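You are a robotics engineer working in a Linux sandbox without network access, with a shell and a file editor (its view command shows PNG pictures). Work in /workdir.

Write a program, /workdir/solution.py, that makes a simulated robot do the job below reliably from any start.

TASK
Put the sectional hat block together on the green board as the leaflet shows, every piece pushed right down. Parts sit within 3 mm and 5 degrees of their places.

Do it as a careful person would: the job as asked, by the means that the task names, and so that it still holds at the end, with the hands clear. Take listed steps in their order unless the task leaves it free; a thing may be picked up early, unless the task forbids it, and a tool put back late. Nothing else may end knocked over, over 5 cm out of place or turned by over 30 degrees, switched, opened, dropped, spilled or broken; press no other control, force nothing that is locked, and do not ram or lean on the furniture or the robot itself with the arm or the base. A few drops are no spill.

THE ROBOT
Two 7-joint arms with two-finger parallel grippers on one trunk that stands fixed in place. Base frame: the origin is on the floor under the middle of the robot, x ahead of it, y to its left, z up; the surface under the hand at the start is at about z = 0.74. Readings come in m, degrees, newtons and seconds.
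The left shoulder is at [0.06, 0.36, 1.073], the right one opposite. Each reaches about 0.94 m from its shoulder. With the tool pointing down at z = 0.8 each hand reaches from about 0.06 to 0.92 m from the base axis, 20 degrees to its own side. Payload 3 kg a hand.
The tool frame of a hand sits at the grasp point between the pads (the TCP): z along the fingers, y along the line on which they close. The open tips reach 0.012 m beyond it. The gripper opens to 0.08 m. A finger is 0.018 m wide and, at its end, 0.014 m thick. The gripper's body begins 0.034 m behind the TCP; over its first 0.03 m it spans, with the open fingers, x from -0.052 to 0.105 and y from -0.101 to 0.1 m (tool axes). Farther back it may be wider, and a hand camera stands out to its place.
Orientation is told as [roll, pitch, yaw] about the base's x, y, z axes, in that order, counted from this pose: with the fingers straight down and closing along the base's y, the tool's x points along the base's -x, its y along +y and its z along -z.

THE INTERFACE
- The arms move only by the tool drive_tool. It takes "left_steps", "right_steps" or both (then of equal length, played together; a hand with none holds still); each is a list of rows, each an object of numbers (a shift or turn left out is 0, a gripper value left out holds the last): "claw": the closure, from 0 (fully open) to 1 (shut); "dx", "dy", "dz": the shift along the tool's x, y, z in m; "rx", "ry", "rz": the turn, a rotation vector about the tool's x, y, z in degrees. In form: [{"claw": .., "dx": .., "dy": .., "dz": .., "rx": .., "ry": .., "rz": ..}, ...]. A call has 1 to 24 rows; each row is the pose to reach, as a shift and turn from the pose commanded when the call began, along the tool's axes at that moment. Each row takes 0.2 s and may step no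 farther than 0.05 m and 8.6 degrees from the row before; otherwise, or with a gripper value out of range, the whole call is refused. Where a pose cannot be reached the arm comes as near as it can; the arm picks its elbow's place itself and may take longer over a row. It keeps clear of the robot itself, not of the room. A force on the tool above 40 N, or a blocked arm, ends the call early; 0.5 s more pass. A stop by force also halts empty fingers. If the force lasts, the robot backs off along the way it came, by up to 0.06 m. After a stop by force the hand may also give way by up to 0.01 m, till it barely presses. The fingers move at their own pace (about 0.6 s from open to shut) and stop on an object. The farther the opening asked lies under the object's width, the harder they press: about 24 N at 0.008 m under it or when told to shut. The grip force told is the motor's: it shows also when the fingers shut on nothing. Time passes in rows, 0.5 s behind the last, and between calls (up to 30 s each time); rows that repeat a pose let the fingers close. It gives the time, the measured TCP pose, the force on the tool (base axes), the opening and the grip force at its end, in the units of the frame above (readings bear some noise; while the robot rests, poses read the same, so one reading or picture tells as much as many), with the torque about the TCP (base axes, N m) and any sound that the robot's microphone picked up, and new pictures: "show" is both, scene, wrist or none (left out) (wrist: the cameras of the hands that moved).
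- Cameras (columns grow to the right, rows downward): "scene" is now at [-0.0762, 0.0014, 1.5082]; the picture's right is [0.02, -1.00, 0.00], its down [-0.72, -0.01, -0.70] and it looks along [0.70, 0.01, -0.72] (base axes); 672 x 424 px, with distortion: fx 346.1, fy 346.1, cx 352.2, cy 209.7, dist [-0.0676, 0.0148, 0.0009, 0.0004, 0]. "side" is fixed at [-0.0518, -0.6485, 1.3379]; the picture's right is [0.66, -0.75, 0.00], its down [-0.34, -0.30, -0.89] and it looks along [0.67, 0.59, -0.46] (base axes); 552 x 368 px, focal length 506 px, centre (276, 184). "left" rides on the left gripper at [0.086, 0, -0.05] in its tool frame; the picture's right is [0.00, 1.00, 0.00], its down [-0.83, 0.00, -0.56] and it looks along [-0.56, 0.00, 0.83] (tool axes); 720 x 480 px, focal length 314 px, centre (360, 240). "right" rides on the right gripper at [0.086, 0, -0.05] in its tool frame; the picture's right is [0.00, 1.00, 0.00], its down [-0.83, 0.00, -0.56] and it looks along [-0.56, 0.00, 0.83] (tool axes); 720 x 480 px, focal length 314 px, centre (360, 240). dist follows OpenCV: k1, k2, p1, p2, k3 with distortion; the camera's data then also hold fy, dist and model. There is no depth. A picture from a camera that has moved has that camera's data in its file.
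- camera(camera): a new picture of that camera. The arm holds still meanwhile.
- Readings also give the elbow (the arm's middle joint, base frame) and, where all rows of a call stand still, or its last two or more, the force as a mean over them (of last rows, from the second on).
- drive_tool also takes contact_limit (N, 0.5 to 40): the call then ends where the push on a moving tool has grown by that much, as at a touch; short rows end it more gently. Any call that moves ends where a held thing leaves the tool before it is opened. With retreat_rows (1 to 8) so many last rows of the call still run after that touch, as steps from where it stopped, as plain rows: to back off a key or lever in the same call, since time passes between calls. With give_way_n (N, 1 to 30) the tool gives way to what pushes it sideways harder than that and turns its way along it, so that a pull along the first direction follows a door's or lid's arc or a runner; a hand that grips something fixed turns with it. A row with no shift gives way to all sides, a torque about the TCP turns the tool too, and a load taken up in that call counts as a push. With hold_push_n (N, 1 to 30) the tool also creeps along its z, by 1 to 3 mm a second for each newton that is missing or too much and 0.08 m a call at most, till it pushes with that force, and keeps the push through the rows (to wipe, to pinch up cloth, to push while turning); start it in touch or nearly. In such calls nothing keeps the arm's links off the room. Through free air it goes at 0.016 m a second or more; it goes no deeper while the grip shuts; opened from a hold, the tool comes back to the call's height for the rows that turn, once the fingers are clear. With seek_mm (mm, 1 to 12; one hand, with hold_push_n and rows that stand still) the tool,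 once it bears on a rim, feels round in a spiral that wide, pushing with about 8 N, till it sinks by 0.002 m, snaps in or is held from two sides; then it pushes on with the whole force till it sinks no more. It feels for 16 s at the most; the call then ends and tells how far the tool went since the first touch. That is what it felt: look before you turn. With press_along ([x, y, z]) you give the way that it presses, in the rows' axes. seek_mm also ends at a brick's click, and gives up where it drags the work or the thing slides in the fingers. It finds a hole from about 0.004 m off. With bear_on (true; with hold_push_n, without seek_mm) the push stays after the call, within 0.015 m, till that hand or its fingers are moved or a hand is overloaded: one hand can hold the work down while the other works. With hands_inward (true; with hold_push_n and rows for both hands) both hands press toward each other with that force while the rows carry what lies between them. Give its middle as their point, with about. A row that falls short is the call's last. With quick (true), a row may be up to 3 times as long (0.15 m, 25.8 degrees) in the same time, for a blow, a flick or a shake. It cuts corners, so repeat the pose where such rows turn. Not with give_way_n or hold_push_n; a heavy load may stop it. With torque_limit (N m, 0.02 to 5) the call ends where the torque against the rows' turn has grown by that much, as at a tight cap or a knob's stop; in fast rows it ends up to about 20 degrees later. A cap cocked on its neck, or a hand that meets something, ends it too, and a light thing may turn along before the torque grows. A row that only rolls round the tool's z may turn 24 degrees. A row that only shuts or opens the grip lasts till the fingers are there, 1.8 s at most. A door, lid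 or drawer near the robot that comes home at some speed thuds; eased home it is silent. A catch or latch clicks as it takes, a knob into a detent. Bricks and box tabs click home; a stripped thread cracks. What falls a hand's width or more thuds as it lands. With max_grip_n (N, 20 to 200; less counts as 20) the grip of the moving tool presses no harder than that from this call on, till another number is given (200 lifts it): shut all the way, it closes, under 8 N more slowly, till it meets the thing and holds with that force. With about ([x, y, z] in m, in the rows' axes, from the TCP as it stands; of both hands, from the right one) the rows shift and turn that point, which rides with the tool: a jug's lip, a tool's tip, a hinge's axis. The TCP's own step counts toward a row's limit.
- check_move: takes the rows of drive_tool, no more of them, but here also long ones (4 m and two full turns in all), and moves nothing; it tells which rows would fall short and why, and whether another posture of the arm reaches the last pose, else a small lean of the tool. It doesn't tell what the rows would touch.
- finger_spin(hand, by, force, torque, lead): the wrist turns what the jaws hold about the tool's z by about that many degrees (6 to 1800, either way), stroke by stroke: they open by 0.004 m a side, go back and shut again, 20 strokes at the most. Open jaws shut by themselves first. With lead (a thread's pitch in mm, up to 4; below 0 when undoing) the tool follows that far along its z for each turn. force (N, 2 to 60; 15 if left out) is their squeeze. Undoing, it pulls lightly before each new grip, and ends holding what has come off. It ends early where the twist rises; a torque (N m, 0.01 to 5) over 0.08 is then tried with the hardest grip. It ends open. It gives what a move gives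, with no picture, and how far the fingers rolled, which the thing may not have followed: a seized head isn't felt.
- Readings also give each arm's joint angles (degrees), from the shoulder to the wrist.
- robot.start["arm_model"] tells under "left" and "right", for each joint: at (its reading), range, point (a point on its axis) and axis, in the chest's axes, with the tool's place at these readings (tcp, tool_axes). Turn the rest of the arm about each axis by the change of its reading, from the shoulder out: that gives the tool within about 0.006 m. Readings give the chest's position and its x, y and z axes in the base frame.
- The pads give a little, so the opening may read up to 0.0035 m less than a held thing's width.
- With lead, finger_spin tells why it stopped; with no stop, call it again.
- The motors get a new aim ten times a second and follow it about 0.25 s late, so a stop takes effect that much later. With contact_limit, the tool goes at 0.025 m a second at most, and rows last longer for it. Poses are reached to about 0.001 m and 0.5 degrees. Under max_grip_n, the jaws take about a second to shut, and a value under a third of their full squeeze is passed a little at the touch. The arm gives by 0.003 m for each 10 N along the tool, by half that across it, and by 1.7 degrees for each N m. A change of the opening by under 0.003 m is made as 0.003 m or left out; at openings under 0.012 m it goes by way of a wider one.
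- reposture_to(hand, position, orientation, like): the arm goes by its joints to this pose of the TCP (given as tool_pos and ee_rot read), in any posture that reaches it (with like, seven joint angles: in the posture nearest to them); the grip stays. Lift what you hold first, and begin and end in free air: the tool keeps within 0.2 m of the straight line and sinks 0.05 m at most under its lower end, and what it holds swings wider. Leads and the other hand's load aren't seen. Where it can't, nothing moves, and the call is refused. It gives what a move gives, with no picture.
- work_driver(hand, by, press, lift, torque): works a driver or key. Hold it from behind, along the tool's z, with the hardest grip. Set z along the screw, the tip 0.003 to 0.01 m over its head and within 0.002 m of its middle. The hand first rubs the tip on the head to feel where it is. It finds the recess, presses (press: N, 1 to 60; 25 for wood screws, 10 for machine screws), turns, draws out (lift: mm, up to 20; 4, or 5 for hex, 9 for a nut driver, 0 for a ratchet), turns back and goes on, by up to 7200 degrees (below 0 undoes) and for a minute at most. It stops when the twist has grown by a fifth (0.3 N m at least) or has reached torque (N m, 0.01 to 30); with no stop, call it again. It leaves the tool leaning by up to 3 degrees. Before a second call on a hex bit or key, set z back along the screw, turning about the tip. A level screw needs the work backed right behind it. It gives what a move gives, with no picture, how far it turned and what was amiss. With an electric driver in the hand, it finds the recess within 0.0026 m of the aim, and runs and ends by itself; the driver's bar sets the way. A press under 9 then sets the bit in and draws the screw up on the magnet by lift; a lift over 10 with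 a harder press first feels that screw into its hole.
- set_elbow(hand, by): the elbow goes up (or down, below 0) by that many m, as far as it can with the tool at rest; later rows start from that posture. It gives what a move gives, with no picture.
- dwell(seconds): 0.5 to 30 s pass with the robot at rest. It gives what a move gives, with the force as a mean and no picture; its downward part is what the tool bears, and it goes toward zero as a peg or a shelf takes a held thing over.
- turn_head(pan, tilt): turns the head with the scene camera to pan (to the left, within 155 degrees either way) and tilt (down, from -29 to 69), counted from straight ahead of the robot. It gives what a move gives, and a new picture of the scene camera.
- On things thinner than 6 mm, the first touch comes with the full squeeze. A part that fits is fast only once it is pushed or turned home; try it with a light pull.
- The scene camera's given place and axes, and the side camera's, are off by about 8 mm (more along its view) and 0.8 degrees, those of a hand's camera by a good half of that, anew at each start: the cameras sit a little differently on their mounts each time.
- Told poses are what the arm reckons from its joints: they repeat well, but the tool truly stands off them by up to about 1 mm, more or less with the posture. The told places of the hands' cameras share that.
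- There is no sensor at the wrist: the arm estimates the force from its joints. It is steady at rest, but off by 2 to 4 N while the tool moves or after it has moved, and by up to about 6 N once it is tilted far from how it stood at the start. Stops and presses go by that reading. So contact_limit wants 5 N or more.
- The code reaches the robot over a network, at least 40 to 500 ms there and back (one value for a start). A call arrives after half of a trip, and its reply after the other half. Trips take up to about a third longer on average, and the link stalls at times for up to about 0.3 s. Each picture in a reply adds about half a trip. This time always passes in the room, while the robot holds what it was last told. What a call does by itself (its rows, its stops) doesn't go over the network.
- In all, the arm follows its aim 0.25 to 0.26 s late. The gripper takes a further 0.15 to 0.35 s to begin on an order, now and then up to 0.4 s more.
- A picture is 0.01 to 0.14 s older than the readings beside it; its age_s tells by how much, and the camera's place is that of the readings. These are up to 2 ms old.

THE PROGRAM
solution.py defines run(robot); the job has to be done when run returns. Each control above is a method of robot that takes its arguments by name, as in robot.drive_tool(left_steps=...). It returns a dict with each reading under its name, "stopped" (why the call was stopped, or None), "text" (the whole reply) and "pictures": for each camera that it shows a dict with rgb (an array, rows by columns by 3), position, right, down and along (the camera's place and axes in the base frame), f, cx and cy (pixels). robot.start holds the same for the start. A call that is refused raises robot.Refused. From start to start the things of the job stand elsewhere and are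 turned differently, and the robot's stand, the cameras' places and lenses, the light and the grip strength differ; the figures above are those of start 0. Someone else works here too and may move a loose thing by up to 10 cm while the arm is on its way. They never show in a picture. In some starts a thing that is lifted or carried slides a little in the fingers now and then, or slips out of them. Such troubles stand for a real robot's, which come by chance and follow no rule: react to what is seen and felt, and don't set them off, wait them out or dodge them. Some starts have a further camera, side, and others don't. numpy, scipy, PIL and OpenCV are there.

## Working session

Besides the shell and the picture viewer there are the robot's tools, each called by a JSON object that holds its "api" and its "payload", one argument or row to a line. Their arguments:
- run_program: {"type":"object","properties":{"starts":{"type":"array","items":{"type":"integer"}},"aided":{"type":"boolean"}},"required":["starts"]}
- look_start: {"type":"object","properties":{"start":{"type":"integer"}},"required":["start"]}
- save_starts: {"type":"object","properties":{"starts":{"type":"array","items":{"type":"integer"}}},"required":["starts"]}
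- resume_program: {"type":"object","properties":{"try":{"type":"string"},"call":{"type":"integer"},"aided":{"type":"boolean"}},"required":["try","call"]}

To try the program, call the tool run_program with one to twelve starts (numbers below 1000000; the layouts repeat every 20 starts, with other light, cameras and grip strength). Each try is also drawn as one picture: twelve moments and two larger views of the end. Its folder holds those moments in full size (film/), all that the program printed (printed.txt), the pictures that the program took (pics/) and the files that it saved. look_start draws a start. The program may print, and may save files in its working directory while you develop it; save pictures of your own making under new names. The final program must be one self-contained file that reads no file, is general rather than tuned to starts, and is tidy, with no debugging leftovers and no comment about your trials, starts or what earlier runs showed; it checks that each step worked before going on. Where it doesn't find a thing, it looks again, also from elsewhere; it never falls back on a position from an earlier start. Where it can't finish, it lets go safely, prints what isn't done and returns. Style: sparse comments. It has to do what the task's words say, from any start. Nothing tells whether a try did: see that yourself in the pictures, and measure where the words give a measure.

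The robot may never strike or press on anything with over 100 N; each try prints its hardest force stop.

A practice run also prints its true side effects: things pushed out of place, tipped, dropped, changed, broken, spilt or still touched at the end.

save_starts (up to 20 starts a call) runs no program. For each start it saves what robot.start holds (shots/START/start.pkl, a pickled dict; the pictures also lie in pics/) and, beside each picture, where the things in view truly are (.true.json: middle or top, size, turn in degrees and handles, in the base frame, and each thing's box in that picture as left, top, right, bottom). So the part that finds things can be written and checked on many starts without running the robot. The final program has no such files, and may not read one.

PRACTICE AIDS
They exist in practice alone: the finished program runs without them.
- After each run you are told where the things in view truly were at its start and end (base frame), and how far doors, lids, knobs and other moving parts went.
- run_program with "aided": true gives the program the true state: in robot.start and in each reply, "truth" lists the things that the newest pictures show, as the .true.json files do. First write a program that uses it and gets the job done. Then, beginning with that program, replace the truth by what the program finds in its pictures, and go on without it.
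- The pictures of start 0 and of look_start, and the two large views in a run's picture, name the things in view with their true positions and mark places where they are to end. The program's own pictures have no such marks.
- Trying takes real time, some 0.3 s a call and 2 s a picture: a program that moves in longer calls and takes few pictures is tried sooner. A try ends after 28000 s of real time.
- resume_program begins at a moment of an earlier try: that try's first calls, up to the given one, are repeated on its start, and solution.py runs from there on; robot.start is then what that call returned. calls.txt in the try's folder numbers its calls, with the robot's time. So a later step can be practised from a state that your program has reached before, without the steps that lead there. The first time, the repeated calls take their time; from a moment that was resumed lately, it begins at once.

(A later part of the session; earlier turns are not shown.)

```bash
cd /workdir && sed -n 1290,1560p solution.py
```

```text
        return np.inf, None


MEETING_GRID = box_corners((0.42, 0.48), (0.87, 0.92), range(-45, 46, 15))
MEETINGS = np.array([flat_pose(x, 0, z, yaw) for x, z, yaw in MEETING_GRID])
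MEETING_COSTS = (((MEETING_GRID - [0.42, 0.87, 0]) / [0.1, 0.05, 25]) ** 2).sum(1)


class Bench:
    """What is known of the board and the pieces, and the looking that it takes."""

    def __init__(self, robot):
        self.robot = robot
        self.arms = [Arm(robot, "left"), Arm(robot, "right")]
        self.board = None
        self.pieces = []
        self.slots = []
        self.searches = 0

    def relief(self, without=None):
        return Relief(self.board, [p for p in self.pieces if p is not without], self.slots)

    def solids(self, without=None):
        return [solid for p in self.pieces if p is not without for solid in p.solids()]

    def seated(self):
        return [p for p in self.pieces if p.seat is not None]

    def loose(self, shape):
        return [p for p in self.pieces if p.shape is shape and p.seat is None]

    def open_seats(self, shape):
        return [seat for seat in shape.seats if all(p.shape is not shape or p.seat != seat for p in self.pieces)]

    def missing(self):
        """The kinds of the pieces whose places are not known, the most distinct first."""
        return [shape for shape in (END, LONG_BRIM, SHORT_BRIM, SIDE, SLIP, WEDGE)
                for _ in shape.seats[sum(p.shape is shape for p in self.pieces):]]

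    def nearest_arm(self, place):
        return min(self.arms, key=lambda arm: np.linalg.norm(arm.shoulder[:2] - place))

    def use(self, arm):
        """Clears the way for one arm."""
        for other in self.arms:
            if other is not arm or other.is_twisted():
                other.park(self.relief(other.load and other.load.piece))

    def look_around(self, arm, target, distance, wishes):
        self.use(arm)
        relief, views = self.relief(), []
        for yaw, pitch in wishes:
            pose = arm.viewpoint(relief, target, distance, yaw * arm.sign, pitch)
            if pose is not None:
                arm.travel(relief, pose, 0.08)
                views.append(arm.look())
        return views

    def find_board(self):
        """Finds the board with the head camera, measures it with each hand's camera and surveys the pieces."""
        for arm in self.arms:
            arm.move(moved(arm.pose, max(1.04 - arm.pose[2, 3], 0) * UP))
            arm.move(arm.rest)
        for pan, tilt in ((0, 46), (15, 55), (-15, 38), (0, 62)):
            view = View(self.robot.turn_head(pan=pan, tilt=tilt)["pictures"]["scene"])
            score, self.board = search_board(view, (0.35, -0.4), (0.9, 0.4))
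            with suppress(Trouble):
                for arm in self.arms:
                    if arm.board is None and score > 0.3:
                        self.measure_board(arm)
                        self.survey(arm)
            if all(arm.board is not None for arm in self.arms):
                self.board = self.arms[-1].board
                return
        raise Trouble("the board is nowhere to be seen")

    def measure_board(self, arm):
        views = self.look_around(arm, self.board[:3, 3], 0.3, [(0, 0)])
        score, board = search_board(views[0], self.board[:2, 3] - 0.08, self.board[:2, 3] + 0.08) if views else (0, None)
        if score < 0.25:
            raise Trouble(f"the {arm.side} hand does not see the board")
        self.board = board
        views += self.look_around(arm, board[:3, 3], 0.25, [(0, -15), (-75, 10), (-150, 12)])
        mount, board, share = calibrate(views, board)
        if share < 0.45:
            raise Trouble(f"the {arm.side} hand's pictures of the board do not agree")
        self.board, arm.board, arm.mount, arm.balance = board, board, mount, table_tint(views, board)

    def survey(self, arm):
        views = []
        for aside, wishes in ((0.28, [(-150, 15), (-75, 15), (0, 15)]), (0.44, [(45, 5), (-30, 20), (-105, 15)])):
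            views += self.look_around(arm, self.board[:3, 3] + [-0.05, aside * arm.sign, 0.03], 0.32, wishes)
        self.detect(views, self.board[:2, 3] + [-0.05, 0.36 * arm.sign], 0.3, False, 0.45)

    def scan(self, place):
        """Searches the surroundings of a place, and takes a closer look at what is unclear."""
        wishes = [(45, 10), (-30, 25), (-100, 25), (-165, 20), (-60, -20)]
        views = self.look_around(self.nearest_arm(place), np.r_[place, TABLE_Z + 0.03], 0.28, wishes)
        for hint in self.detect(views, place, 0.2, True, 0.65 - 0.12 * self.searches):
            if self.missing():
                wishes = [(70, 5), (10, 10), (-50, 10), (-110, 10), (-170, 5), (0, -25)]
                self.detect(self.look_around(self.nearest_arm(hint[:2]), hint, 0.21, wishes), hint[:2], 0.13, True, 0.42)

    def settle_face(self, piece):
        """Tells the long face of a fallen slip from its short one, which takes a look straight at it."""
        arm, (x, y, z) = self.nearest_arm(piece.core()[:2]), piece.pose[:3, 0] * np.sign(piece.pose[2, 0])
        yaw, tilt = np.degrees([np.arctan2(-y, -x) if z < 0.99 else 0, np.arccos(min(z, 1))])
        views = self.look_around(arm, piece.core(), 0.19, [(yaw * arm.sign, 22 - tilt)])
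        fits = [fit_piece(SLIP, piece.pose @ turn(z=flip), views, FLAT if piece.rests() else NUDGED,
                          (0.004, 0.002, 0.001, 0.001), self.solids(piece), shift(*piece.core())) for flip in (0, 180)]
        piece.pose = max(fits, key=lambda found: found[1])[0]

    def search(self, place):
        """Scans a place, then more and more of the table until all pieces are found."""
        self.scan(place)
        grid = apply(self.board, box_corners((-0.2, 0), (-0.42, -0.21, 0, 0.21, 0.42), [0]))[:, :2]
        for spot in sorted(grid, key=lambda spot: np.linalg.norm(spot - place)):
            if self.missing():
                self.scan(spot)
        self.searches += bool(self.missing())

    def detect(self, views, middle, reach, tumbled, enough):
        """Forgets loose pieces that have left their places and finds the missing ones; returns the places
        of finds that have too little support."""
        if len(views) < 3:
            return []
        hints = []
        for piece in [p for p in self.pieces if p.seat is None and np.abs(p.core()[:2] - middle).max() < reach]:
            if sum(view.contains(view.project(piece.core()), 40) for view in views) >= 3:
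                if fit_piece(piece.shape, piece.pose, views, NUDGED, (0.003, 0.002), self.solids(piece))[1] < 0.35:
                    self.pieces.remove(piece)
        hull = Hull(views, self.board, middle - reach, middle + reach)
        for piece in self.pieces:
            hull.erase(piece)
        for shape in self.missing():
            seats = [seat_pose(self.board, shape, seat) for seat in self.open_seats(shape)]
            seats = [seat for seat in seats if np.abs(seat[:2, 3] - middle).max() < reach]
            solids = [*self.solids(), (hull_planes(BOARD_CORNERS), self.board)]
            pose, support = locate(shape, hull, views, solids, self.relief() if tumbled else None, seats)
            if support > enough:
                self.pieces.append(Piece(shape, pose))
                hull.erase(self.pieces[-1])
            elif support > 0.33:
                hints.append(apply(pose, shape.core))
        slots = [p.pose for p in self.loose(SLIP) if p.stands()]
        self.slots = slots if len(slots) >= len(self.slots) else self.slots
        return hints


class Job(Bench):
    def __init__(self, robot):
        super().__init__(robot)
        self.piece = None
        self.last_seen = None
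        self.presses, self.drags = Counter(), Counter()

    def plan(self, shape):
        """The next move for a kind of piece; one that has fallen comes first."""
        loose, seats, plans = self.loose(shape), self.open_seats(shape), {}
        for piece in loose:
            planner = Planner(self.arms, self.board, self.relief(piece), piece)
            plans.update({(piece, seat): planner.plan(seat) for seat in seats})
        pairings = [[plans[pair] for pair in zip(loose, order)] for order in permutations(seats)]
        pairing = min(pairings, key=lambda pairing: sum(min(plan.cost, 200) for plan in pairing))
        return min(pairing, key=lambda plan: (plan.piece.stands(), plan.cost))

    def pick(self, plan):
        arm, piece, shape = plan.arm, plan.piece, plan.piece.shape
        grasp = shape.grasps[plan.grasp]
        tool, away = grasp @ SKEWS[plan.skew], way_out(piece.pose @ grasp)
        self.use(arm)
        relief, backs = self.relief(), np.arange(0.01, 0.15, 0.004)
        room = relief.clearance(moved(piece.pose @ tool, np.outer(backs, away))[:, None], hand_points(np.array([0, 0.03, 0.06, 0.08])))
        back = backs[np.argmax(np.minimum(room.min(1), 0.009))]
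        arm.travel(relief, moved(piece.pose @ tool, (back + 0.08) * away), 0.08)
        views, pose = [], piece.pose
        for extra in (0.08, 0.005):
            arm.go(moved(pose @ tool, (back + extra) * away))
            views.append(arm.look())
            pose = self.refit(piece, views)
        piece.pose = pose
        self.take(arm, piece, plan.grasp, plan.skew, back * away)

    def refit(self, piece, views, hands=()):
        """The pose of a piece that is about to be taken."""
        others, frame = [*self.solids(piece), *hands], shift(*piece.core())
        spread = FLAT if piece.rests() else NUDGED
        pose, _ = fit_piece(piece.shape, piece.pose, views, spread, (0.005, 0.003, 0.0015, 0.001), others, frame)
        _, support = fit_piece(piece.shape, pose, views[-1:], spread, (0.002, 0.001), others, frame)
        if support < 0.27:
            raise Trouble(f"the {piece.shape.name} is no longer in its place")
        return pose

    def take(self, arm, piece, grasp, skew, offset):
        """Slides the fingers over the piece from the offset and closes them."""
        shape, width = piece.shape, piece.shape.widths[grasp]
        tool = piece.pose @ shape.grasps[grasp] @ SKEWS[skew]
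        arm.go(moved(tool, offset), opening=width + finger_room(skew))
        arm.grip(width + finger_room(skew))
        arm.go(tool, 0.005, contact_limit=12)
        arm.grip(0)
        if not max(width - 0.005, 0.003) < arm.opening < width + 0.003:
            arm.avoided.append(tool)
            raise Trouble(f"the fingers did not close on the {shape.name}")
        view = arm.look()
        pose, _ = fit_piece(shape, view.tool @ SKEWS[skew] @ inverse(view.tool) @ piece.pose, [view],
                            (0.0007, 0.003, 0.0007, 0.7, 0.5, 3), (0.003, 0.002, 0.001, 0.001), self.solids(piece), view.tool)
        arm.load = Load(piece, inverse(view.tool) @ pose, arm.opening)

    def side_views(self, arm):
        """A picture of what one hand holds, taken by the other hand and told in the first one's frame."""
        other, (piece, held, _) = self.arms[arm is self.arms[0]], arm.load
        relief = self.relief(piece)
        parts = [box_corners(*box) for box in HAND_BOXES] + finger_corners(arm.opening)
        for corners in parts:
            relief.add(corners, arm.pose, 0.02)
        pose = other.viewpoint(relief, apply(arm.pose @ held, piece.shape.core), 0.34, -90 * other.sign, -25)
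        if pose is None:
            return []
        other.travel(relief, pose, 0.08)
        view = other.look()
        other.park(relief)
        view.pose = arm.board @ inverse(other.board) @ view.pose
        view.solids += [(hull_planes(corners), arm.pose) for corners in parts]
        return [view]

    def refit_load(self, arm, side_views=()):
        """Looks how the piece sits in the fingers now, for it may have slid or swung between the pads."""
        piece, held, width = arm.load
        view = arm.look()
        views, others = [view, *side_views], self.solids(piece)

        def refined(pose):
            return fit_piece(piece.shape, pose, views, (0.004, 0.0005, 0.004, 1, 4, 1), (0.005, 0.003, 0.002, 0.001), others, view.tool)

        pose, support = fit_piece(piece.shape, view.tool @ held, views, (0.0007, 0.0004, 0.0007, 0.7, 1.5, 0.7),
                                  (0.002, 0.001, 0.001), others, view.tool)
        other, better = pose, support
        for angles in ((0,), (-8, 8), (-16, 16), (-24, 24)):
            fits = [refined(view.tool @ shift(x, 0, z) @ turn(y=angle) @ held)
                    for x, z, angle in product((-0.008, 0, 0.008), (0, 0.008, 0.016, 0.024), angles)]
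            best, score = refined(max(fits, key=lambda found: found[1])[0])
            if score > better + 0.002 * angles[-1]:
                other, better = best, score
            if better > 0.6:
                break
        slid = better > max(support + 0.08, min(1.7 * support, 0.5))
        arm.load = Load(piece, inverse(view.tool) @ (other if slid else pose), width)
        return view

    def hand_over(self, plan):
        giver, taker, piece, shape = plan.arm, plan.ending.arm, plan.piece, plan.piece.shape
        relief = self.relief(piece)
        giver.travel(relief, plan.air @ inverse(giver.load.held))
        view = self.refit_load(giver)
        piece.pose = view.tool @ giver.load.held
        tools = piece.pose @ shape.grasps
        gaps = hands_gap(view.tool, giver.load.width, tools, shape.widths)
        cost = plan.ending.costs + pose_costs(taker, tools, 85) + np.maximum(0.01 - gaps, 0) / 0.002
        cost[(gaps < -0.001) | (tools[:, 1, 2] * taker.sign > 0)] = np.inf
        if np.isinf(cost.min()):
            raise Trouble(f"the {shape.name} cannot be handed over")
        grasp = cost.argmin()
        away = -tools[grasp, :3, 2]
        taker.travel(relief, moved(tools[grasp], 0.1 * away), 0.08)
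        try:
            taker.go(moved(tools[grasp], 0.06 * away), 0.015)
            piece.pose = self.refit(piece, [taker.look()], view.solids)
            self.take(taker, piece, grasp, 0, 0.05 * away)
            giver.load = None
        finally:
```

```bash
cd /workdir && sed -n 1560,1835p solution.py
```

```text
        finally:
            free = giver if taker.load else taker
            free.grip(free.opening + 0.012)
            free.go(free.aim @ shift(z=-0.1), 0.01)
            free.park(relief)
        self.refit_load(taker)
        self.use(taker)

    def line_up(self, ending, relief, hover):
        """Brings the piece to the hovering pose by sight; returns its goal as the last picture shows it."""
        arm, goal, shape = ending.arm, ending.goal, ending.arm.load.piece.shape
        for _ in range(3):
            edge_on = ending.seat is not None and shape is SLIP
            view = self.refit_load(arm, self.side_views(arm) if edge_on else ())
            _, held, width = arm.load
            if ending.seat is not None:
                board, support = fit_board(arm.board, [view], (0.001, 0.001, 0.0003, 0.05, 0.05, 0.3), (0.003, 0.002, 0.001),
                                           self.seated(), Piece(shape, view.tool @ held).solids())
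                goal = board @ inverse(arm.board) @ ending.goal if support > 0.3 else ending.goal
            tool = hover @ goal @ inverse(held)
            if release_height(relief, tool, width) > 0:
                raise Trouble(f"the {shape.name} sits askew in the fingers")
            aligned = arm.is_at(tool, 0.003, 2.5)
            arm.go(tool)
            if aligned:
                break
        return goal

    def lower(self, ending, relief, goal, hover, attempt):
        """Lowers the piece into its place; tells whether it went down."""
        arm, shape, grip = ending.arm, ending.arm.load.piece.shape, inverse(ending.arm.load.held)
        early = release_height(relief, goal @ grip, arm.load.width)
        if shape is SLIP and ending.seat is not None:
            ways = sorted((slip_way(goal, rock, early, 0.5 * attempt) for rock in (-1, 1)), key=lambda way: arm.strain(way @ grip).sum())
            way = ways[attempt % 2 if np.isfinite(arm.strain(ways[1] @ grip).sum()) else 0]
            arm.go(way[0] @ grip, 0.01)
        else:
            start, level = hover[:3, 3], shape.entry[1]
            stops = [start] + [(*start[:2], level), (0, 0, level)] * int(start[:2].any()) + [(0, 0, early or -0.001)]
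            way = moved(goal, polyline(stops, 24))

        def is_down():
            height = (arm.pose @ arm.load.held)[2, 3] - goal[2, 3]
            return height < min(early + 0.004, shape.drop + 0.003)

        arm.drive([pose @ grip for pose in way], contact_limit=15)
        if ending.seat is None:
            return True
        if attempt and shape is not SLIP and not is_down():
            arm.drive([arm.aim] * 2, hold_push_n=10, seek_mm=2 + 2 * attempt, press_along=(-arm.aim[2, :3]).tolist())
        return is_down()

    def deliver(self, ending):
        arm, goal = ending.arm, ending.goal
        piece, shape = arm.load.piece, arm.load.piece.shape
        relief = self.relief(piece)
        above = max(-relief.clearance(goal, shape.skin), release_height(relief, goal @ inverse(arm.load.held), arm.load.width))
        if ending.seat is not None and shape in (SIDE, WEDGE, SLIP):
            above = max(above, CROWN_HEIGHT)
        hover = shift(*goal[:2, 0] * shape.entry[0] * (ending.seat is not None), above + 0.018)
        arm.travel(relief, hover @ goal @ inverse(arm.load.held))
        for attempt in range(4):
            goal = self.line_up(ending, relief, hover)
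            if self.lower(ending, relief, goal, hover, attempt):
                break
            arm.rise(hover[2, 3] + goal[2, 3] - (arm.pose @ arm.load.held)[2, 3])
        else:
            raise Trouble(f"the {shape.name} did not go down")
        width, arm.load = arm.load.width, None
        arm.grip(width + ({WEDGE: 0.0012, SLIP: 0.003}.get(shape, 0.008) if ending.seat is not None else 0.008))
        piece.pose = ending.goal
        arm.rise(max(0.024 + apply(goal, shape.corners)[:, 2].max() - arm.pose[2, 3], 0.01))

    def set_down(self, arm):
        """Puts what the hand holds on the free table, upright if it can."""
        piece, held, width = arm.load
        relief, shape = self.relief(piece), piece.shape
        under_hand = shift(z=-apply(stance() @ held, shape.corners)[:, 2].min()) @ stance() @ held
        goals = np.array([spot @ pose for pose in (np.eye(4), under_hand) for spot in free_spots(self.board, relief, shape)])
        if len(goals):
            tools = goals @ inverse(held)
            cost = pose_costs(arm, tools) + tilt_of(goals) + 1000 * release_height(relief, tools, width)
            if np.isfinite(cost.min()):
                return self.deliver(Ending(arm, goals[cost.argmin()], None, None))
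        raise Trouble(f"there is no room for the {shape.name}")

    def let_go(self, arm):
        """Lowers what the hand holds onto whatever is under it."""
        piece, held, width = arm.load
        height = apply(arm.pose @ held, piece.shape.corners)[:, 2].min() - TABLE_Z
        arm.move(moved(arm.pose, -height * UP), 0.005, contact_limit=10)
        piece.pose, arm.load = arm.pose @ held, None
        arm.grip(width + 0.01)
        arm.rise(0.08)

    def press(self, arm, piece, seat):
        """Pushes the piece down with the closed fingertips; tells how far it still stands proud."""
        shape = piece.shape
        x = {LONG_BRIM: 0.0945, SHORT_BRIM: 0.1085, END: 0.052, SIDE: 0.044}.get(shape, shape.radius)
        relief = self.relief()
        cost, tool = arm.fingertips(relief, apply(arm.board @ turn(z=seat), [(x, 0, shape.height)]))
        if np.isinf(cost):
            raise Trouble(f"the {shape.name} is out of reach")
        arm.travel(relief, shift(z=0.026) @ tool)
        arm.grip(0)
        arm.move(shift(z=-0.003) @ tool, 0.004, contact_limit=15)
        proud = arm.pose[2, 3] - tool[2, 3]
        if proud > 0.002:
            arm.drive([arm.aim] * 15, hold_push_n=25)
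            proud = arm.pose[2, 3] - tool[2, 3]
        arm.rise(0.025)
        return proud

    def drag(self, piece):
        """Slides a piece that no hand can take toward the open table, with the closed fingertips on top of it."""
        relief = self.relief()
        self.drags[piece.shape] += 1
        for stroke in strokes(self.board, self.relief(piece), piece)[2 * (self.drags[piece.shape] - 1):24]:
            spot = drag_spot(relief, piece, unit(stroke))
            way = [spot + share * stroke - [0, 0, 0.015 * share * (not piece.rests())] for share in np.linspace(0, 1, 6)]
            cost, tool, arm = min(((*arm.fingertips(relief, way), arm) for arm in self.arms), key=lambda touch: touch[0])
            if cost < 20:
                break
        else:
            raise Trouble(f"no hand can get at the {piece.shape.name}")
        self.use(arm)
        arm.stroke(relief, tool, stroke, 10 if piece.rests() else 6, piece.rests())
        piece.pose = moved(piece.pose, stroke)

    def centre_wedge(self):
        """Strokes the wedge's top toward the middle until it leaves a gap for a slip on both sides."""
        arm, wedge = self.nearest_arm(self.board[:2, 3]), next(p for p in self.pieces if p.shape is WEDGE)
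        relief, goal = self.relief(), seat_pose(arm.board, WEDGE, wedge.seat)
        gain, before = 2.0, 0.0
        for _ in range(5):
            views = self.look_around(arm, apply(goal, (0, 0, WEDGE.height)), 0.17, [(0, 10)])
            pose, support = self.fit_in_seat(wedge, goal, views)
            aside = (inverse(goal) @ pose)[1, 3]
            if abs(aside) < 0.0025 or support < 0.2:
                return
            gain, before = gain * (0.5 if aside * before < 0 else 1.5), aside
            start = aside + 0.008 * np.sign(aside)
            way = apply(goal, [(0, y, WEDGE.height) for y in (start, start - np.clip(gain * aside, -0.02, 0.02))])
            cost, tool = arm.fingertips(relief, way)
            if np.isfinite(cost):
                arm.stroke(relief, tool, way[1] - way[0], 5)

    def fit_in_seat(self, piece, goal, views):
        fits = [fit_piece(piece.shape, goal @ shift(y=aside), views, SEATED, (0.003, 0.002, 0.0015), self.solids(piece))
                for aside in ((0, -0.005, 0.005) if piece.shape is WEDGE else (0,))]
        return max(fits, key=lambda found: found[1])

    def finish(self, arm, piece, seat, seen=False):
        """Presses the piece home and checks it by touch and by sight."""
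        self.use(arm)
        self.presses[piece.shape, seat] += 1
        proud, goal = self.press(arm, piece, seat), seat_pose(arm.board, piece.shape, seat)
        views = self.look_around(arm, apply(goal, piece.shape.core), 0.2, [(arm.angles(arm.pose)[0] * arm.sign, 10)])
        pose, support = self.fit_in_seat(piece, goal, views)
        if abs(proud) > 0.0025 or not (seen or support > 0.3 and fits_seat(piece.shape, goal, pose)):
            raise Trouble(f"the {piece.shape.name} is not down in its place")
        piece.pose, piece.seat = goal, seat
        del self.presses[piece.shape, seat]

    def verify(self):
        """Looks the block over from several sides; a piece that is not in its seat counts as missing again."""
        arm = self.nearest_arm(self.board[:2, 3])
        views = self.look_around(arm, arm.board[:3, 3] + 0.04 * UP, 0.24, [(30, 10), (-45, 20), (-120, 20)])
        for piece in self.seated() if views else ():
            goal = seat_pose(arm.board, piece.shape, piece.seat)
            pose, support = self.fit_in_seat(piece, goal, views)
            if support < 0.25 or not fits_seat(piece.shape, goal, pose):
                self.pieces.remove(piece)
                self.last_seen = goal[:2, 3]

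    def advance(self, shape):
        """Makes one move toward seating a kind of piece."""
        if not self.loose(shape):
            raise Trouble(f"a {shape.name} is nowhere to be seen")
        for piece, seat in product(self.loose(shape), self.open_seats(shape)):
            goal = seat_pose(self.board, shape, seat)
            if fits_seat(shape, goal, piece.pose, shape.drop + 0.005) and self.presses[shape, seat] < 2:
                self.piece = piece
                return self.finish(self.nearest_arm(goal[:2, 3]), piece, seat, fits_seat(shape, goal, piece.pose))
        if shape is SLIP:
            self.centre_wedge()
            for piece in self.loose(SLIP):
                if abs(piece.pose[2, 0]) > 0.4:
                    self.settle_face(piece)
        plan = self.plan(shape)
        self.piece = plan.piece
        if np.isinf(plan.cost):
            self.drag(plan.piece)
            return self.recover()
        self.pick(plan)
        if plan.air is not None:
            self.hand_over(plan)
        self.deliver(plan.ending)
        if plan.ending.seat is not None:
            self.finish(plan.ending.arm, plan.piece, plan.ending.seat)

    def free_hands(self):
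        for arm in self.arms:
            if not arm.load and arm.pose[2, 3] < TABLE_Z + 0.12:
                if arm.opening > 0.003:
                    arm.grip(arm.opening + 0.01)
                away = way_out(arm.pose)
                arm.go(moved(arm.aim, (TABLE_Z + 0.13 - arm.pose[2, 3]) * away / away[2]), 0.015)
        for arm in self.arms:
            if arm.load:
                with suppress(Trouble):
                    self.set_down(arm)
            if arm.load:
                self.let_go(arm)

    def recover(self, in_doubt=False):
        """Frees the hands, and looks anew for the piece that was in work and for any other that is missing."""
        self.free_hands()
        if in_doubt:
            self.verify()
        if self.piece:
            self.pieces.remove(self.piece)
            self.last_seen, self.piece = self.piece.core()[:2], None
        self.search(self.last_seen)

    def undone(self):
        return [shape for shape in LEAFLET_ORDER for _ in self.open_seats(shape)]

    def build(self):
        """Works through the leaflet, taking up each trouble as it comes, until the block has passed its check."""
        self.find_board()
        self.last_seen = self.board[:2, 3] + [-0.05, 0.4 if {LONG_BRIM, SHORT_BRIM} & set(self.missing()) else -0.4]
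        troubles, unsure = Counter(), bool(self.missing())
        while self.undone():
            shape = self.undone()[0]
            try:
                if unsure:
                    self.recover(troubles[shape] % 8 > 5)
                self.advance(self.undone()[0])
                self.piece, unsure = None, False
                if not self.undone():
                    self.verify()
                    if self.undone():
                        raise Trouble(f"a {self.undone()[0].name} is not in its place")
            except Exception as trouble:
                troubles[shape] += 1 if isinstance(trouble, Mishap) else 2
                unsure = True
                if troubles[shape] > 24 or self.searches > 2:
                    raise
                print(f"Looking again: {trouble}.")

    def leave(self):
        """Puts down what is still held and clears the hands away."""
        with suppress(Trouble, self.robot.Refused):
            self.free_hands()
        for arm in self.arms if self.board is not None else ():
            with suppress(Trouble, self.robot.Refused):
                arm.park(self.relief())


def run(robot):
    job = Job(robot)
    try:
        job.build()
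    except Exception as trouble:
        print(f"Stopped: {trouble}.")
    job.leave()
    if job.undone():
        print("Not in place: " + ", ".join(shape.name for shape in job.undone()) + ".")
    else:
        print("The hat block is together.")
```

{"api": "run_program", "payload": {
  "starts": [140,141,142,143,144,145,146,147,148,149]
}}

```text
start 140: the program ran to its end; ended at 672 s after 388 calls; force stops 0; side effects: none; picture: runs/049_start140/film.png
truly, at the start (base frame, m): long brim piece middle [0.616, 0.214, 0.752], turned -3.0 degrees; short brim piece middle [0.69, 0.3, 0.752], turned 90.0 degrees; crown end piece middle [0.602, -0.195, 0.777], turned -95.0 degrees; crown side piece middle [0.723, -0.165, 0.777], turned -88.0 degrees; sizing slip middle [0.64, -0.362, 0.782], turned -90.0 degrees; long brim piece middle [0.69, 0.38, 0.752], turned 0.0 degrees; short brim piece middle [0.713, 0.469, 0.752], turned 95.0 degrees; crown end piece middle [0.628, -0.292, 0.777], turned -81.0 degrees; crown side piece middle [0.769, -0.34, 0.777], turned -111.0 degrees; sizing slip middle [0.64, -0.398, 0.782], turned -90.0 degrees; crown wedge middle [0.656, -0.471, 0.777], turned 7.0 degrees; slip holder middle [0.64, -0.38, 0.751], turned -90.0 degrees
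truly, at the end (base frame, m): long brim piece middle [0.606, 0.02, 0.77], turned 90.0 degrees; short brim piece middle [0.692, 0.117, 0.77], turned 90.0 degrees; crown end piece middle [0.693, -0.039, 0.795], turned -90.0 degrees; crown side piece middle [0.739, 0.02, 0.795], turned -90.0 degrees; sizing slip middle [0.69, 0.046, 0.795], turned 90.0 degrees; long brim piece middle [0.778, 0.02, 0.77], turned -90.0 degrees; short brim piece middle [0.692, -0.078, 0.77], turned -90.0 degrees; crown end piece middle [0.692, 0.079, 0.795], turned 90.0 degrees; crown side piece middle [0.645, 0.02, 0.795], turned 90.0 degrees; sizing slip middle [0.693, -0.006, 0.795], turned -90.0 degrees; crown wedge middle [0.692, 0.02, 0.795], turned -90.0 degrees; yellow felt flower middle [0.605, 0.58, 0.746], turned -67.0 degrees; slip holder middle [0.64, -0.38, 0.751], turned -90.0 degrees; red felt flower middle [0.605, 0.665, 0.746], turned -90.0 degrees; blue felt flower middle [0.69, 0.58, 0.746], turned -21.0 degrees
The hat block is together.

start 141: the program ran to its end; ended at 682 s after 364 calls; force stops 0; side effects: none; picture: runs/049_start141/film.png
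truly, at the start (base frame, m): long brim piece middle [0.59, 0.17, 0.752], turned 0.0 degrees; short brim piece middle [0.59, 0.25, 0.752], turned 90.0 degrees; crown end piece middle [0.543, -0.234, 0.777], turned -88.0 degrees; crown side piece middle [0.66, -0.254, 0.777], turned 83.0 degrees; sizing slip middle [0.521, -0.413, 0.782], turned -87.0 degrees; long brim piece middle [0.574, 0.333, 0.752], turned 1.0 degrees; short brim piece middle [0.621, 0.436, 0.752], turned 86.0 degrees; crown end piece middle [0.52, -0.329, 0.777], turned -104.0 degrees; crown side piece middle [0.619, -0.514, 0.777], turned 73.0 degrees; sizing slip middle [0.522, -0.449, 0.782], turned -87.0 degrees; crown wedge middle [0.655, -0.349, 0.777], turned -108.0 degrees; leaflet middle [0.832, 0.179, 0.873], turned -89.0 degrees; slip holder middle [0.521, -0.431, 0.751], turned -87.0 degrees; leaflet middle [0.826, -0.32, 0.873], turned 90.0 degrees; grooved post middle [0.995, 0.195, 0.816], turned 0.0 degrees; grooved post middle [0.995, 0.15, 0.816], turned 0.0 degrees
truly, at the end (base frame, m): long brim piece middle [0.506, -0.03, 0.77], turned 90.0 degrees; short brim piece middle [0.592, -0.127, 0.77], turned -90.0 degrees; crown end piece middle [0.592, -0.09, 0.795], turned -90.0 degrees; crown side piece middle [0.545, -0.03, 0.795], turned 90.0 degrees; sizing slip middle [0.591, -0.004, 0.795], turned 90.0 degrees; long brim piece middle [0.678, -0.03, 0.77], turned -90.0 degrees; short brim piece middle [0.593, 0.067, 0.77], turned 90.0 degrees; crown end piece middle [0.592, 0.029, 0.795], turned 90.0 degrees; crown side piece middle [0.639, -0.03, 0.795], turned -90.0 degrees; sizing slip middle [0.59, -0.057, 0.795], turned -90.0 degrees; crown wedge middle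 [0.592, -0.03, 0.795], turned 90.0 degrees; yellow felt flower middle [0.505, 0.53, 0.746], turned -67.0 degrees; slip holder middle [0.521, -0.431, 0.751], turned -87.0 degrees; red felt flower middle [0.505, 0.615, 0.746], turned -90.0 degrees; blue felt flower middle [0.59, 0.53, 0.746], turned -21.0 degrees; pink felt flower middle [0.59, 0.615, 0.746], turned -44.0 degrees
The hat block is together.

start 142: the program ran to its end; ended at 759 s after 410 calls; force stops 0; side effects: none; picture: runs/049_start142/film.png
truly, at the start (base frame, m): long brim piece middle [0.632, 0.058, 0.752], turned 0.0 degrees; short brim piece middle [0.685, 0.138, 0.752], turned 90.0 degrees; crown end piece middle [0.559, -0.337, 0.777], turned -91.0 degrees; crown side piece middle [0.695, -0.323, 0.777], turned -86.0 degrees; sizing slip middle [0.594, -0.535, 0.782], turned -111.0 degrees; long brim piece middle [0.643, 0.232, 0.752], turned 2.0 degrees; short brim piece middle [0.613, 0.324, 0.752], turned 84.0 degrees; crown end piece middle [0.584, -0.433, 0.777], turned -77.0 degrees; crown side piece middle [0.717, -0.595, 0.777], turned -153.0 degrees; sizing slip middle [0.582, -0.569, 0.782], turned -111.0 degrees; crown wedge middle [0.702, -0.425, 0.777], turned -100.0 degrees; slip holder middle [0.588, -0.552, 0.751], turned -111.0 degrees; leaflet middle [0.883, 0.085, 0.873], turned -90.0 degrees; leaflet middle [0.876, -0.42, 0.873], turned 90.0 degrees
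truly, at the end (base frame, m): long brim piece middle [0.728, -0.13, 0.77], turned -90.0 degrees; short brim piece middle [0.642, -0.227, 0.77], turned -90.0 degrees; crown end piece middle [0.642, -0.189, 0.795], turned -90.0 degrees; crown side piece middle [0.689, -0.13, 0.795], turned -90.0 degrees; sizing slip middle [0.643, -0.103, 0.795], turned 90.0 degrees; long brim piece middle [0.556, -0.13, 0.77], turned 90.0 degrees; short brim piece middle [0.642, -0.033, 0.77], turned 90.0 degrees; crown end piece middle [0.642, -0.07, 0.795], turned 90.0 degrees; crown side piece middle [0.595, -0.13, 0.795], turned 90.0 degrees; sizing slip middle [0.644, -0.156, 0.795], turned -90.0 degrees; crown wedge middle [0.642, -0.13, 0.795], turned -90.0 degrees; red felt flower middle [0.555, 0.515, 0.746], turned -90.0 degrees; yellow felt flower middle [0.555, 0.43, 0.746], turned -67.0 degrees; slip holder middle [0.588, -0.552, 0.751], turned -111.0 degrees; pink felt flower middle [0.64, 0.515, 0.746], turned -44.0 degrees; blue felt flower middle [0.64, 0.43, 0.746], turned -21.0 degrees
Looking again: the long brim piece is no longer in its place.
The hat block is together.

start 143: the program ran to its end; ended at 759 s after 402 calls; force stops 0; side effects: none; picture: runs/049_start143/film.png
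truly, at the start (base frame, m): long brim piece middle [0.69, 0.22, 0.752], turned 0.0 degrees; short brim piece middle [0.69, 0.3, 0.752], turned 90.0 degrees; crown end piece middle [0.6, -0.159, 0.777], turned 129.0 degrees; crown side piece middle [0.75, -0.199, 0.777], turned -85.0 degrees; sizing slip middle [0.52, -0.385, 0.782], turned -67.0 degrees; long brim piece middle [0.69, 0.38, 0.752], turned 0.0 degrees; short brim piece middle [0.674, 0.469, 0.752], turned 94.0 degrees; crown end piece middle [0.62, -0.289, 0.777], turned -80.0 degrees; crown side piece middle [0.754, -0.28, 0.777], turned 30.0 degrees; sizing slip middle [0.534, -0.418, 0.782], turned -67.0 degrees; crown wedge middle [0.766, -0.42, 0.777], turned 93.0 degrees; slip holder middle [0.527, -0.402, 0.751], turned -67.0 degrees; leaflet middle [0.925, 0.207, 0.873], turned -85.0 degrees; leaflet middle [0.926, -0.27, 0.873], turned 90.0 degrees
truly, at the end (base frame, m): long brim piece middle [0.606, 0.02, 0.77], turned 90.0 degrees; short brim piece middle [0.692, -0.078, 0.77], turned -90.0 degrees; crown end piece middle [0.692, 0.079, 0.795], turned 90.0 degrees; crown side piece middle [0.739, 0.02, 0.795], turned -90.0 degrees; sizing slip middle [0.693, -0.006, 0.795], turned -90.0 degrees; long brim piece middle [0.778, 0.02, 0.77], turned -90.0 degrees; short brim piece middle [0.692, 0.117, 0.77], turned 90.0 degrees; crown end piece middle [0.692, -0.04, 0.795], turned -90.0 degrees; crown side piece middle [0.645, 0.02, 0.795], turned 90.0 degrees; sizing slip middle [0.691, 0.047, 0.795], turned 90.0 degrees; crown wedge middle [0.693, 0.02, 0.795], turned -90.0 degrees; slip holder middle [0.527, -0.402, 0.751], turned -67.0 degrees; yellow felt flower middle [0.605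, 0.58, 0.746], turned -67.0 degrees; red felt flower middle [0.605, 0.665, 0.746], turned -90.0 degrees; blue felt flower middle [0.69, 0.58, 0.746], turned -21.0 degrees
truly, parts that move: iron heat dial turns from 0 (shut) to 270 (open) degrees: 0 at the start, 0 to 0 on the way, 0 at the end
Looking again: the crown end piece is no longer in its place.
The hat block is together.

start 144: the program ran to its end; ended at 838 s after 409 calls; force stops 0; side effects: none; picture: runs/049_start144/film.png
truly, at the start (base frame, m): long brim piece middle [0.609, 0.163, 0.752], turned 0.0 degrees; short brim piece middle [0.59, 0.25, 0.752], turned 90.0 degrees; crown end piece middle [0.515, -0.246, 0.777], turned -93.0 degrees; crown side piece middle [0.662, -0.228, 0.777], turned -105.0 degrees; sizing slip middle [0.541, -0.438, 0.782], turned -114.0 degrees; long brim piece middle [0.586, 0.342, 0.752], turned 2.0 degrees; short brim piece middle [0.621, 0.43, 0.752], turned 87.0 degrees; crown end piece middle [0.524, -0.329, 0.777], turned -96.0 degrees; crown side piece middle [0.671, -0.445, 0.777], turned -91.0 degrees; sizing slip middle [0.527, -0.47, 0.782], turned -114.0 degrees; crown wedge middle [0.662, -0.365, 0.777], turned 16.0 degrees; leaflet middle [0.835, 0.169, 0.873], turned -86.0 degrees; slip holder middle [0.534, -0.454, 0.751], turned -114.0 degrees; grooved post middle [0.995, 0.15, 0.816], turned 0.0 degrees; grooved post middle [0.995, 0.105, 0.816], turned 0.0 degrees; leaflet middle [0.826, -0.32, 0.873], turned 90.0 degrees
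truly, at the end (base frame, m): long brim piece middle [0.506, -0.03, 0.77], turned 90.0 degrees; short brim piece middle [0.592, 0.066, 0.77], turned 90.0 degrees; crown end piece middle [0.591, 0.029, 0.795], turned 90.0 degrees; crown side piece middle [0.639, -0.031, 0.795], turned -90.0 degrees; sizing slip middle [0.594, -0.004, 0.795], turned 89.0 degrees; long brim piece middle [0.678, -0.03, 0.77], turned -90.0 degrees; short brim piece middle [0.592, -0.127, 0.77], turned -90.0 degrees; crown end piece middle [0.592, -0.089, 0.795], turned -90.0 degrees; crown side piece middle [0.545, -0.031, 0.795], turned 90.0 degrees; sizing slip middle [0.591, -0.057, 0.795], turned -90.0 degrees; crown wedge middle [0.592, -0.031, 0.795], turned -90.0 degrees; yellow felt flower middle [0.505, 0.53, 0.746], turned -67.0 degrees; slip holder middle [0.534, -0.454, 0.751], turned -114.0 degrees; red felt flower middle [0.505, 0.615, 0.746], turned -90.0 degrees; blue felt flower middle [0.59, 0.53, 0.746], turned -21.0 degrees; pink felt flower middle [0.59, 0.615, 0.746], turned -44.0 degrees
Looking again: the crown end piece is no longer in its place.
The hat block is together.

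start 145: the program ran to its end; ended at 798 s after 445 calls; force stops 0; side effects: none; picture: runs/049_start145/film.png
truly, at the start (base frame, m): long brim piece middle [0.612, 0.115, 0.752], turned 0.0 degrees; short brim piece middle [0.59, 0.2, 0.752], turned 90.0 degrees; crown end piece middle [0.522, -0.282, 0.777], turned -105.0 degrees; crown side piece middle [0.68, -0.281, 0.777], turned -89.0 degrees; sizing slip middle [0.528, -0.509, 0.782], turned -104.0 degrees; long brim piece middle [0.59, 0.28, 0.752], turned 0.0 degrees; short brim piece middle [0.518, 0.371, 0.752], turned 90.0 degrees; crown end piece middle [0.54, -0.395, 0.777], turned -87.0 degrees; crown side piece middle [0.677, -0.477, 0.777], turned -76.0 degrees; sizing slip middle [0.519, -0.544, 0.782], turned -104.0 degrees; crown wedge middle [0.672, -0.379, 0.777], turned -178.0 degrees; leaflet middle [0.831, 0.106, 0.873], turned -90.0 degrees; slip holder middle [0.524, -0.527, 0.751], turned -104.0 degrees; leaflet middle [0.826, -0.37, 0.873], turned 90.0 degrees
truly, at the end (base frame, m): long brim piece middle [0.506, -0.08, 0.77], turned 90.0 degrees; short brim piece middle [0.592, -0.177, 0.77], turned -89.0 degrees; crown end piece middle [0.592, -0.139, 0.795], turned -90.0 degrees; crown side piece middle [0.545, -0.08, 0.795], turned 90.0 degrees; sizing slip middle [0.593, -0.054, 0.795], turned 90.0 degrees; long brim piece middle [0.678, -0.08, 0.77], turned -90.0 degrees; short brim piece middle [0.593, 0.017, 0.77], turned 90.0 degrees; crown end piece middle [0.592, -0.021, 0.795], turned 90.0 degrees; crown side piece middle [0.639, -0.081, 0.795], turned -90.0 degrees; sizing slip middle [0.592, -0.107, 0.795], turned -90.0 degrees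; crown wedge middle [0.592, -0.08, 0.795], turned -90.0 degrees; yellow felt flower middle [0.505, 0.48, 0.746], turned -67.0 degrees; slip holder middle [0.524, -0.527, 0.751], turned -104.0 degrees; red felt flower middle [0.505, 0.565, 0.746], turned -90.0 degrees; blue felt flower middle [0.59, 0.48, 0.746], turned -21.0 degrees; pink felt flower middle [0.59, 0.565, 0.746], turned -44.0 degrees
The hat block is together.

start 146: the program ran to its end; ended at 815 s after 404 calls; force stops 0; side effects: none; picture: runs/049_start146/film.png
truly, at the start (base frame, m): long brim piece middle [0.64, 0.27, 0.752], turned 0.0 degrees; short brim piece middle [0.64, 0.35, 0.752], turned 90.0 degrees; crown end piece middle [0.61, -0.143, 0.777], turned -94.0 degrees; crown side piece middle [0.732, -0.151, 0.777], turned -39.0 degrees; sizing slip middle [0.566, -0.324, 0.782], turned -95.0 degrees; long brim piece middle [0.651, 0.465, 0.752], turned 10.0 degrees; short brim piece middle [0.449, 0.44, 0.752], turned -94.0 degrees; crown end piece middle [0.5, -0.237, 0.777], turned -77.0 degrees; crown side piece middle [0.642, -0.263, 0.777], turned -100.0 degrees; sizing slip middle [0.563, -0.36, 0.782], turned -95.0 degrees; crown wedge middle [0.618, -0.427, 0.777], turned -172.0 degrees; slip holder middle [0.564, -0.342, 0.751], turned -95.0 degrees
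truly, at the end (base frame, m): long brim piece middle [0.556, 0.07, 0.77], turned 90.0 degrees; short brim piece middle [0.642, -0.027, 0.77], turned -90.0 degrees; crown end piece middle [0.643, 0.011, 0.795], turned -90.0 degrees; crown side piece middle [0.595, 0.07, 0.795], turned 90.0 degrees; sizing slip middle [0.642, 0.044, 0.795], turned -90.0 degrees; long brim piece middle [0.728, 0.07, 0.77], turned -90.0 degrees; short brim piece middle [0.642, 0.166, 0.77], turned 90.0 degrees; crown end piece middle [0.642, 0.129, 0.795], turned 90.0 degrees; crown side piece middle [0.689, 0.07, 0.795], turned -90.0 degrees; sizing slip middle [0.642, 0.097, 0.795], turned 90.0 degrees; crown wedge middle [0.642, 0.07, 0.795], turned 90.0 degrees; slip holder middle [0.564, -0.342, 0.751], turned -95.0 degrees; yellow felt flower middle [0.555, 0.63, 0.746], turned -67.0 degrees; red felt flower middle [0.555, 0.715, 0.746], turned -90.0 degrees; blue felt flower middle [0.64, 0.63, 0.746], turned -21.0 degrees
truly, parts that move: iron heat dial turns from 0 (shut) to 270 (open) degrees: 0 at the start, 0 to 0 on the way, 0 at the end
Looking again: the sizing slip slipped out of the fingers.
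The hat block is together.

start 147: the program ran to its end; ended at 690 s after 394 calls; force stops 0; side effects: none; picture: runs/049_start147/film.png
truly, at the start (base frame, m): long brim piece middle [0.678, 0.215, 0.752], turned -2.0 degrees; short brim piece middle [0.69, 0.3, 0.752], turned 90.0 degrees; crown end piece middle [0.554, -0.147, 0.777], turned 64.0 degrees; crown side piece middle [0.736, -0.164, 0.777], turned -96.0 degrees; sizing slip middle [0.591, -0.374, 0.782], turned -61.0 degrees; long brim piece middle [0.69, 0.38, 0.752], turned 0.0 degrees; short brim piece middle [0.646, 0.481, 0.752], turned 105.0 degrees; crown end piece middle [0.66, -0.261, 0.777], turned -93.0 degrees; crown side piece middle [0.746, -0.395, 0.777], turned 11.0 degrees; sizing slip middle [0.608, -0.405, 0.782], turned -61.0 degrees; crown wedge middle [0.783, -0.242, 0.777], turned -90.0 degrees; slip holder middle [0.599, -0.39, 0.751], turned -61.0 degrees; leaflet middle [0.933, 0.189, 0.873], turned -86.0 degrees
truly, at the end (base frame, m): long brim piece middle [0.606, 0.02, 0.77], turned 90.0 degrees; short brim piece middle [0.692, -0.078, 0.77], turned -90.0 degrees; crown end piece middle [0.693, -0.039, 0.795], turned -90.0 degrees; crown side piece middle [0.739, 0.02, 0.795], turned -90.0 degrees; sizing slip middle [0.691, -0.006, 0.795], turned -90.0 degrees; long brim piece middle [0.778, 0.019, 0.77], turned -90.0 degrees; short brim piece middle [0.692, 0.117, 0.77], turned 90.0 degrees; crown end piece middle [0.692, 0.079, 0.795], turned 90.0 degrees; crown side piece middle [0.645, 0.02, 0.795], turned 90.0 degrees; sizing slip middle [0.694, 0.046, 0.795], turned 90.0 degrees; crown wedge middle [0.691, 0.02, 0.795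], turned 90.0 degrees; slip holder middle [0.599, -0.39, 0.751], turned -61.0 degrees; yellow felt flower middle [0.605, 0.58, 0.746], turned -67.0 degrees; red felt flower middle [0.605, 0.665, 0.746], turned -90.0 degrees; blue felt flower middle [0.69, 0.58, 0.746], turned -21.0 degrees
Looking again: the long brim piece is no longer in its place.
The hat block is together.

start 148: the program ran to its end; ended at 1244 s after 619 calls; force stops 2, the hardest at 42 N; side effects: none; picture: runs/049_start148/film.png
truly, at the start (base frame, m): long brim piece middle [0.577, 0.219, 0.752], turned 1.0 degrees; short brim piece middle [0.59, 0.3, 0.752], turned 90.0 degrees; crown end piece middle [0.557, -0.186, 0.777], turned 116.0 degrees; crown side piece middle [0.68, -0.204, 0.777], turned -101.0 degrees; sizing slip middle [0.486, -0.388, 0.782], turned -90.0 degrees; long brim piece middle [0.572, 0.394, 0.752], turned 2.0 degrees; short brim piece middle [0.49, 0.489, 0.752], turned 83.0 degrees; crown end piece middle [0.558, -0.289, 0.777], turned -89.0 degrees; crown side piece middle [0.63, -0.39, 0.777], turned -142.0 degrees; sizing slip middle [0.486, -0.424, 0.782], turned -90.0 degrees; crown wedge middle [0.68, -0.301, 0.777], turned -96.0 degrees; slip holder middle [0.486, -0.406, 0.751], turned -90.0 degrees; leaflet middle [0.848, 0.184, 0.873], turned -90.0 degrees
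truly, at the end (base frame, m): long brim piece middle [0.506, 0.02, 0.77], turned 90.0 degrees; short brim piece middle [0.592, -0.077, 0.77], turned -90.0 degrees; crown end piece middle [0.592, -0.039, 0.795], turned -90.0 degrees; crown side piece middle [0.545, 0.019, 0.795], turned 90.0 degrees; sizing slip middle [0.594, 0.046, 0.795], turned 90.0 degrees; long brim piece middle [0.678, 0.02, 0.77], turned -90.0 degrees; short brim piece middle [0.592, 0.117, 0.77], turned 89.0 degrees; crown end piece middle [0.592, 0.079, 0.795], turned 90.0 degrees; crown side piece middle [0.639, 0.019, 0.795], turned -90.0 degrees; sizing slip middle [0.59, -0.007, 0.795], turned -90.0 degrees; crown wedge middle [0.592, 0.019, 0.795], turned -90.0 degrees; slip holder middle [0.486, -0.406, 0.751], turned -90.0 degrees; yellow felt flower middle [0.505, 0.58, 0.746], turned -67.0 degrees; red felt flower middle [0.505, 0.665, 0.746], turned -90.0 degrees; blue felt flower middle [0.59, 0.58, 0.746], turned -21.0 degrees; pink felt flower middle [0.59, 0.665, 0.746], turned -44.0 degrees
Looking again: the long brim piece slipped out of the fingers.
Looking again: the right hand did not get through: stopped in row 1 (right hand): the force on the tool passed its limit at 42 N (the readings are from after the stop); the commanded pose is now the measured one.
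Looking again: the crown side piece slipped out of the fingers.
Looking again: the left hand did not get through: out of reach.
Looking again: the crown side piece slipped out of the fingers.
Looking again: the sizing slip slipped out of the fingers.
The hat block is together.

start 149: the program ran to its end; ended at 759 s after 411 calls; force stops 0; side effects: none; picture: runs/049_start149/film.png
truly, at the start (base frame, m): long brim piece middle [0.657, 0.263, 0.752], turned 174.0 degrees; short brim piece middle [0.69, 0.35, 0.752], turned 90.0 degrees; crown end piece middle [0.643, -0.126, 0.777], turned -94.0 degrees; crown side piece middle [0.762, -0.12, 0.777], turned -80.0 degrees; sizing slip middle [0.655, -0.362, 0.782], turned -66.0 degrees; long brim piece middle [0.69, 0.43, 0.752], turned 0.0 degrees; short brim piece middle [0.635, 0.523, 0.752], turned 96.0 degrees; crown end piece middle [0.615, -0.236, 0.777], turned -77.0 degrees; crown side piece middle [0.761, -0.286, 0.777], turned -92.0 degrees; sizing slip middle [0.669, -0.394, 0.782], turned -66.0 degrees; crown wedge middle [0.749, -0.207, 0.777], turned 24.0 degrees; slip holder middle [0.662, -0.378, 0.751], turned -66.0 degrees; leaflet middle [0.926, -0.22, 0.873], turned 90.0 degrees; leaflet middle [0.938, 0.269, 0.873], turned -86.0 degrees
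truly, at the end (base frame, m): long brim piece middle [0.606, 0.07, 0.77], turned 90.0 degrees; short brim piece middle [0.693, 0.167, 0.77], turned 90.0 degrees; crown end piece middle [0.692, 0.129, 0.795], turned 90.0 degrees; crown side piece middle [0.645, 0.071, 0.795], turned 90.0 degrees; sizing slip middle [0.692, 0.096, 0.795], turned 90.0 degrees; long brim piece middle [0.778, 0.07, 0.77], turned -90.0 degrees; short brim piece middle [0.692, -0.027, 0.77], turned -90.0 degrees; crown end piece middle [0.692, 0.011, 0.795], turned -90.0 degrees; crown side piece middle [0.739, 0.07, 0.795], turned -90.0 degrees; sizing slip middle [0.69, 0.044, 0.795], turned -90.0 degrees; crown wedge middle [0.692, 0.07, 0.795], turned -90.0 degrees; yellow felt flower middle [0.605, 0.63, 0.746], turned -67.0 degrees; slip holder middle [0.662, -0.378, 0.751], turned -66.0 degrees; red felt flower middle [0.605, 0.715, 0.746], turned -90.0 degrees
truly, parts that move: iron heat dial turns from 0 (shut) to 270 (open) degrees: 0 at the start, 0 to 0 on the way, 0 at the end
Looking again: the crown side piece is no longer in its place.
The hat block is together.
```

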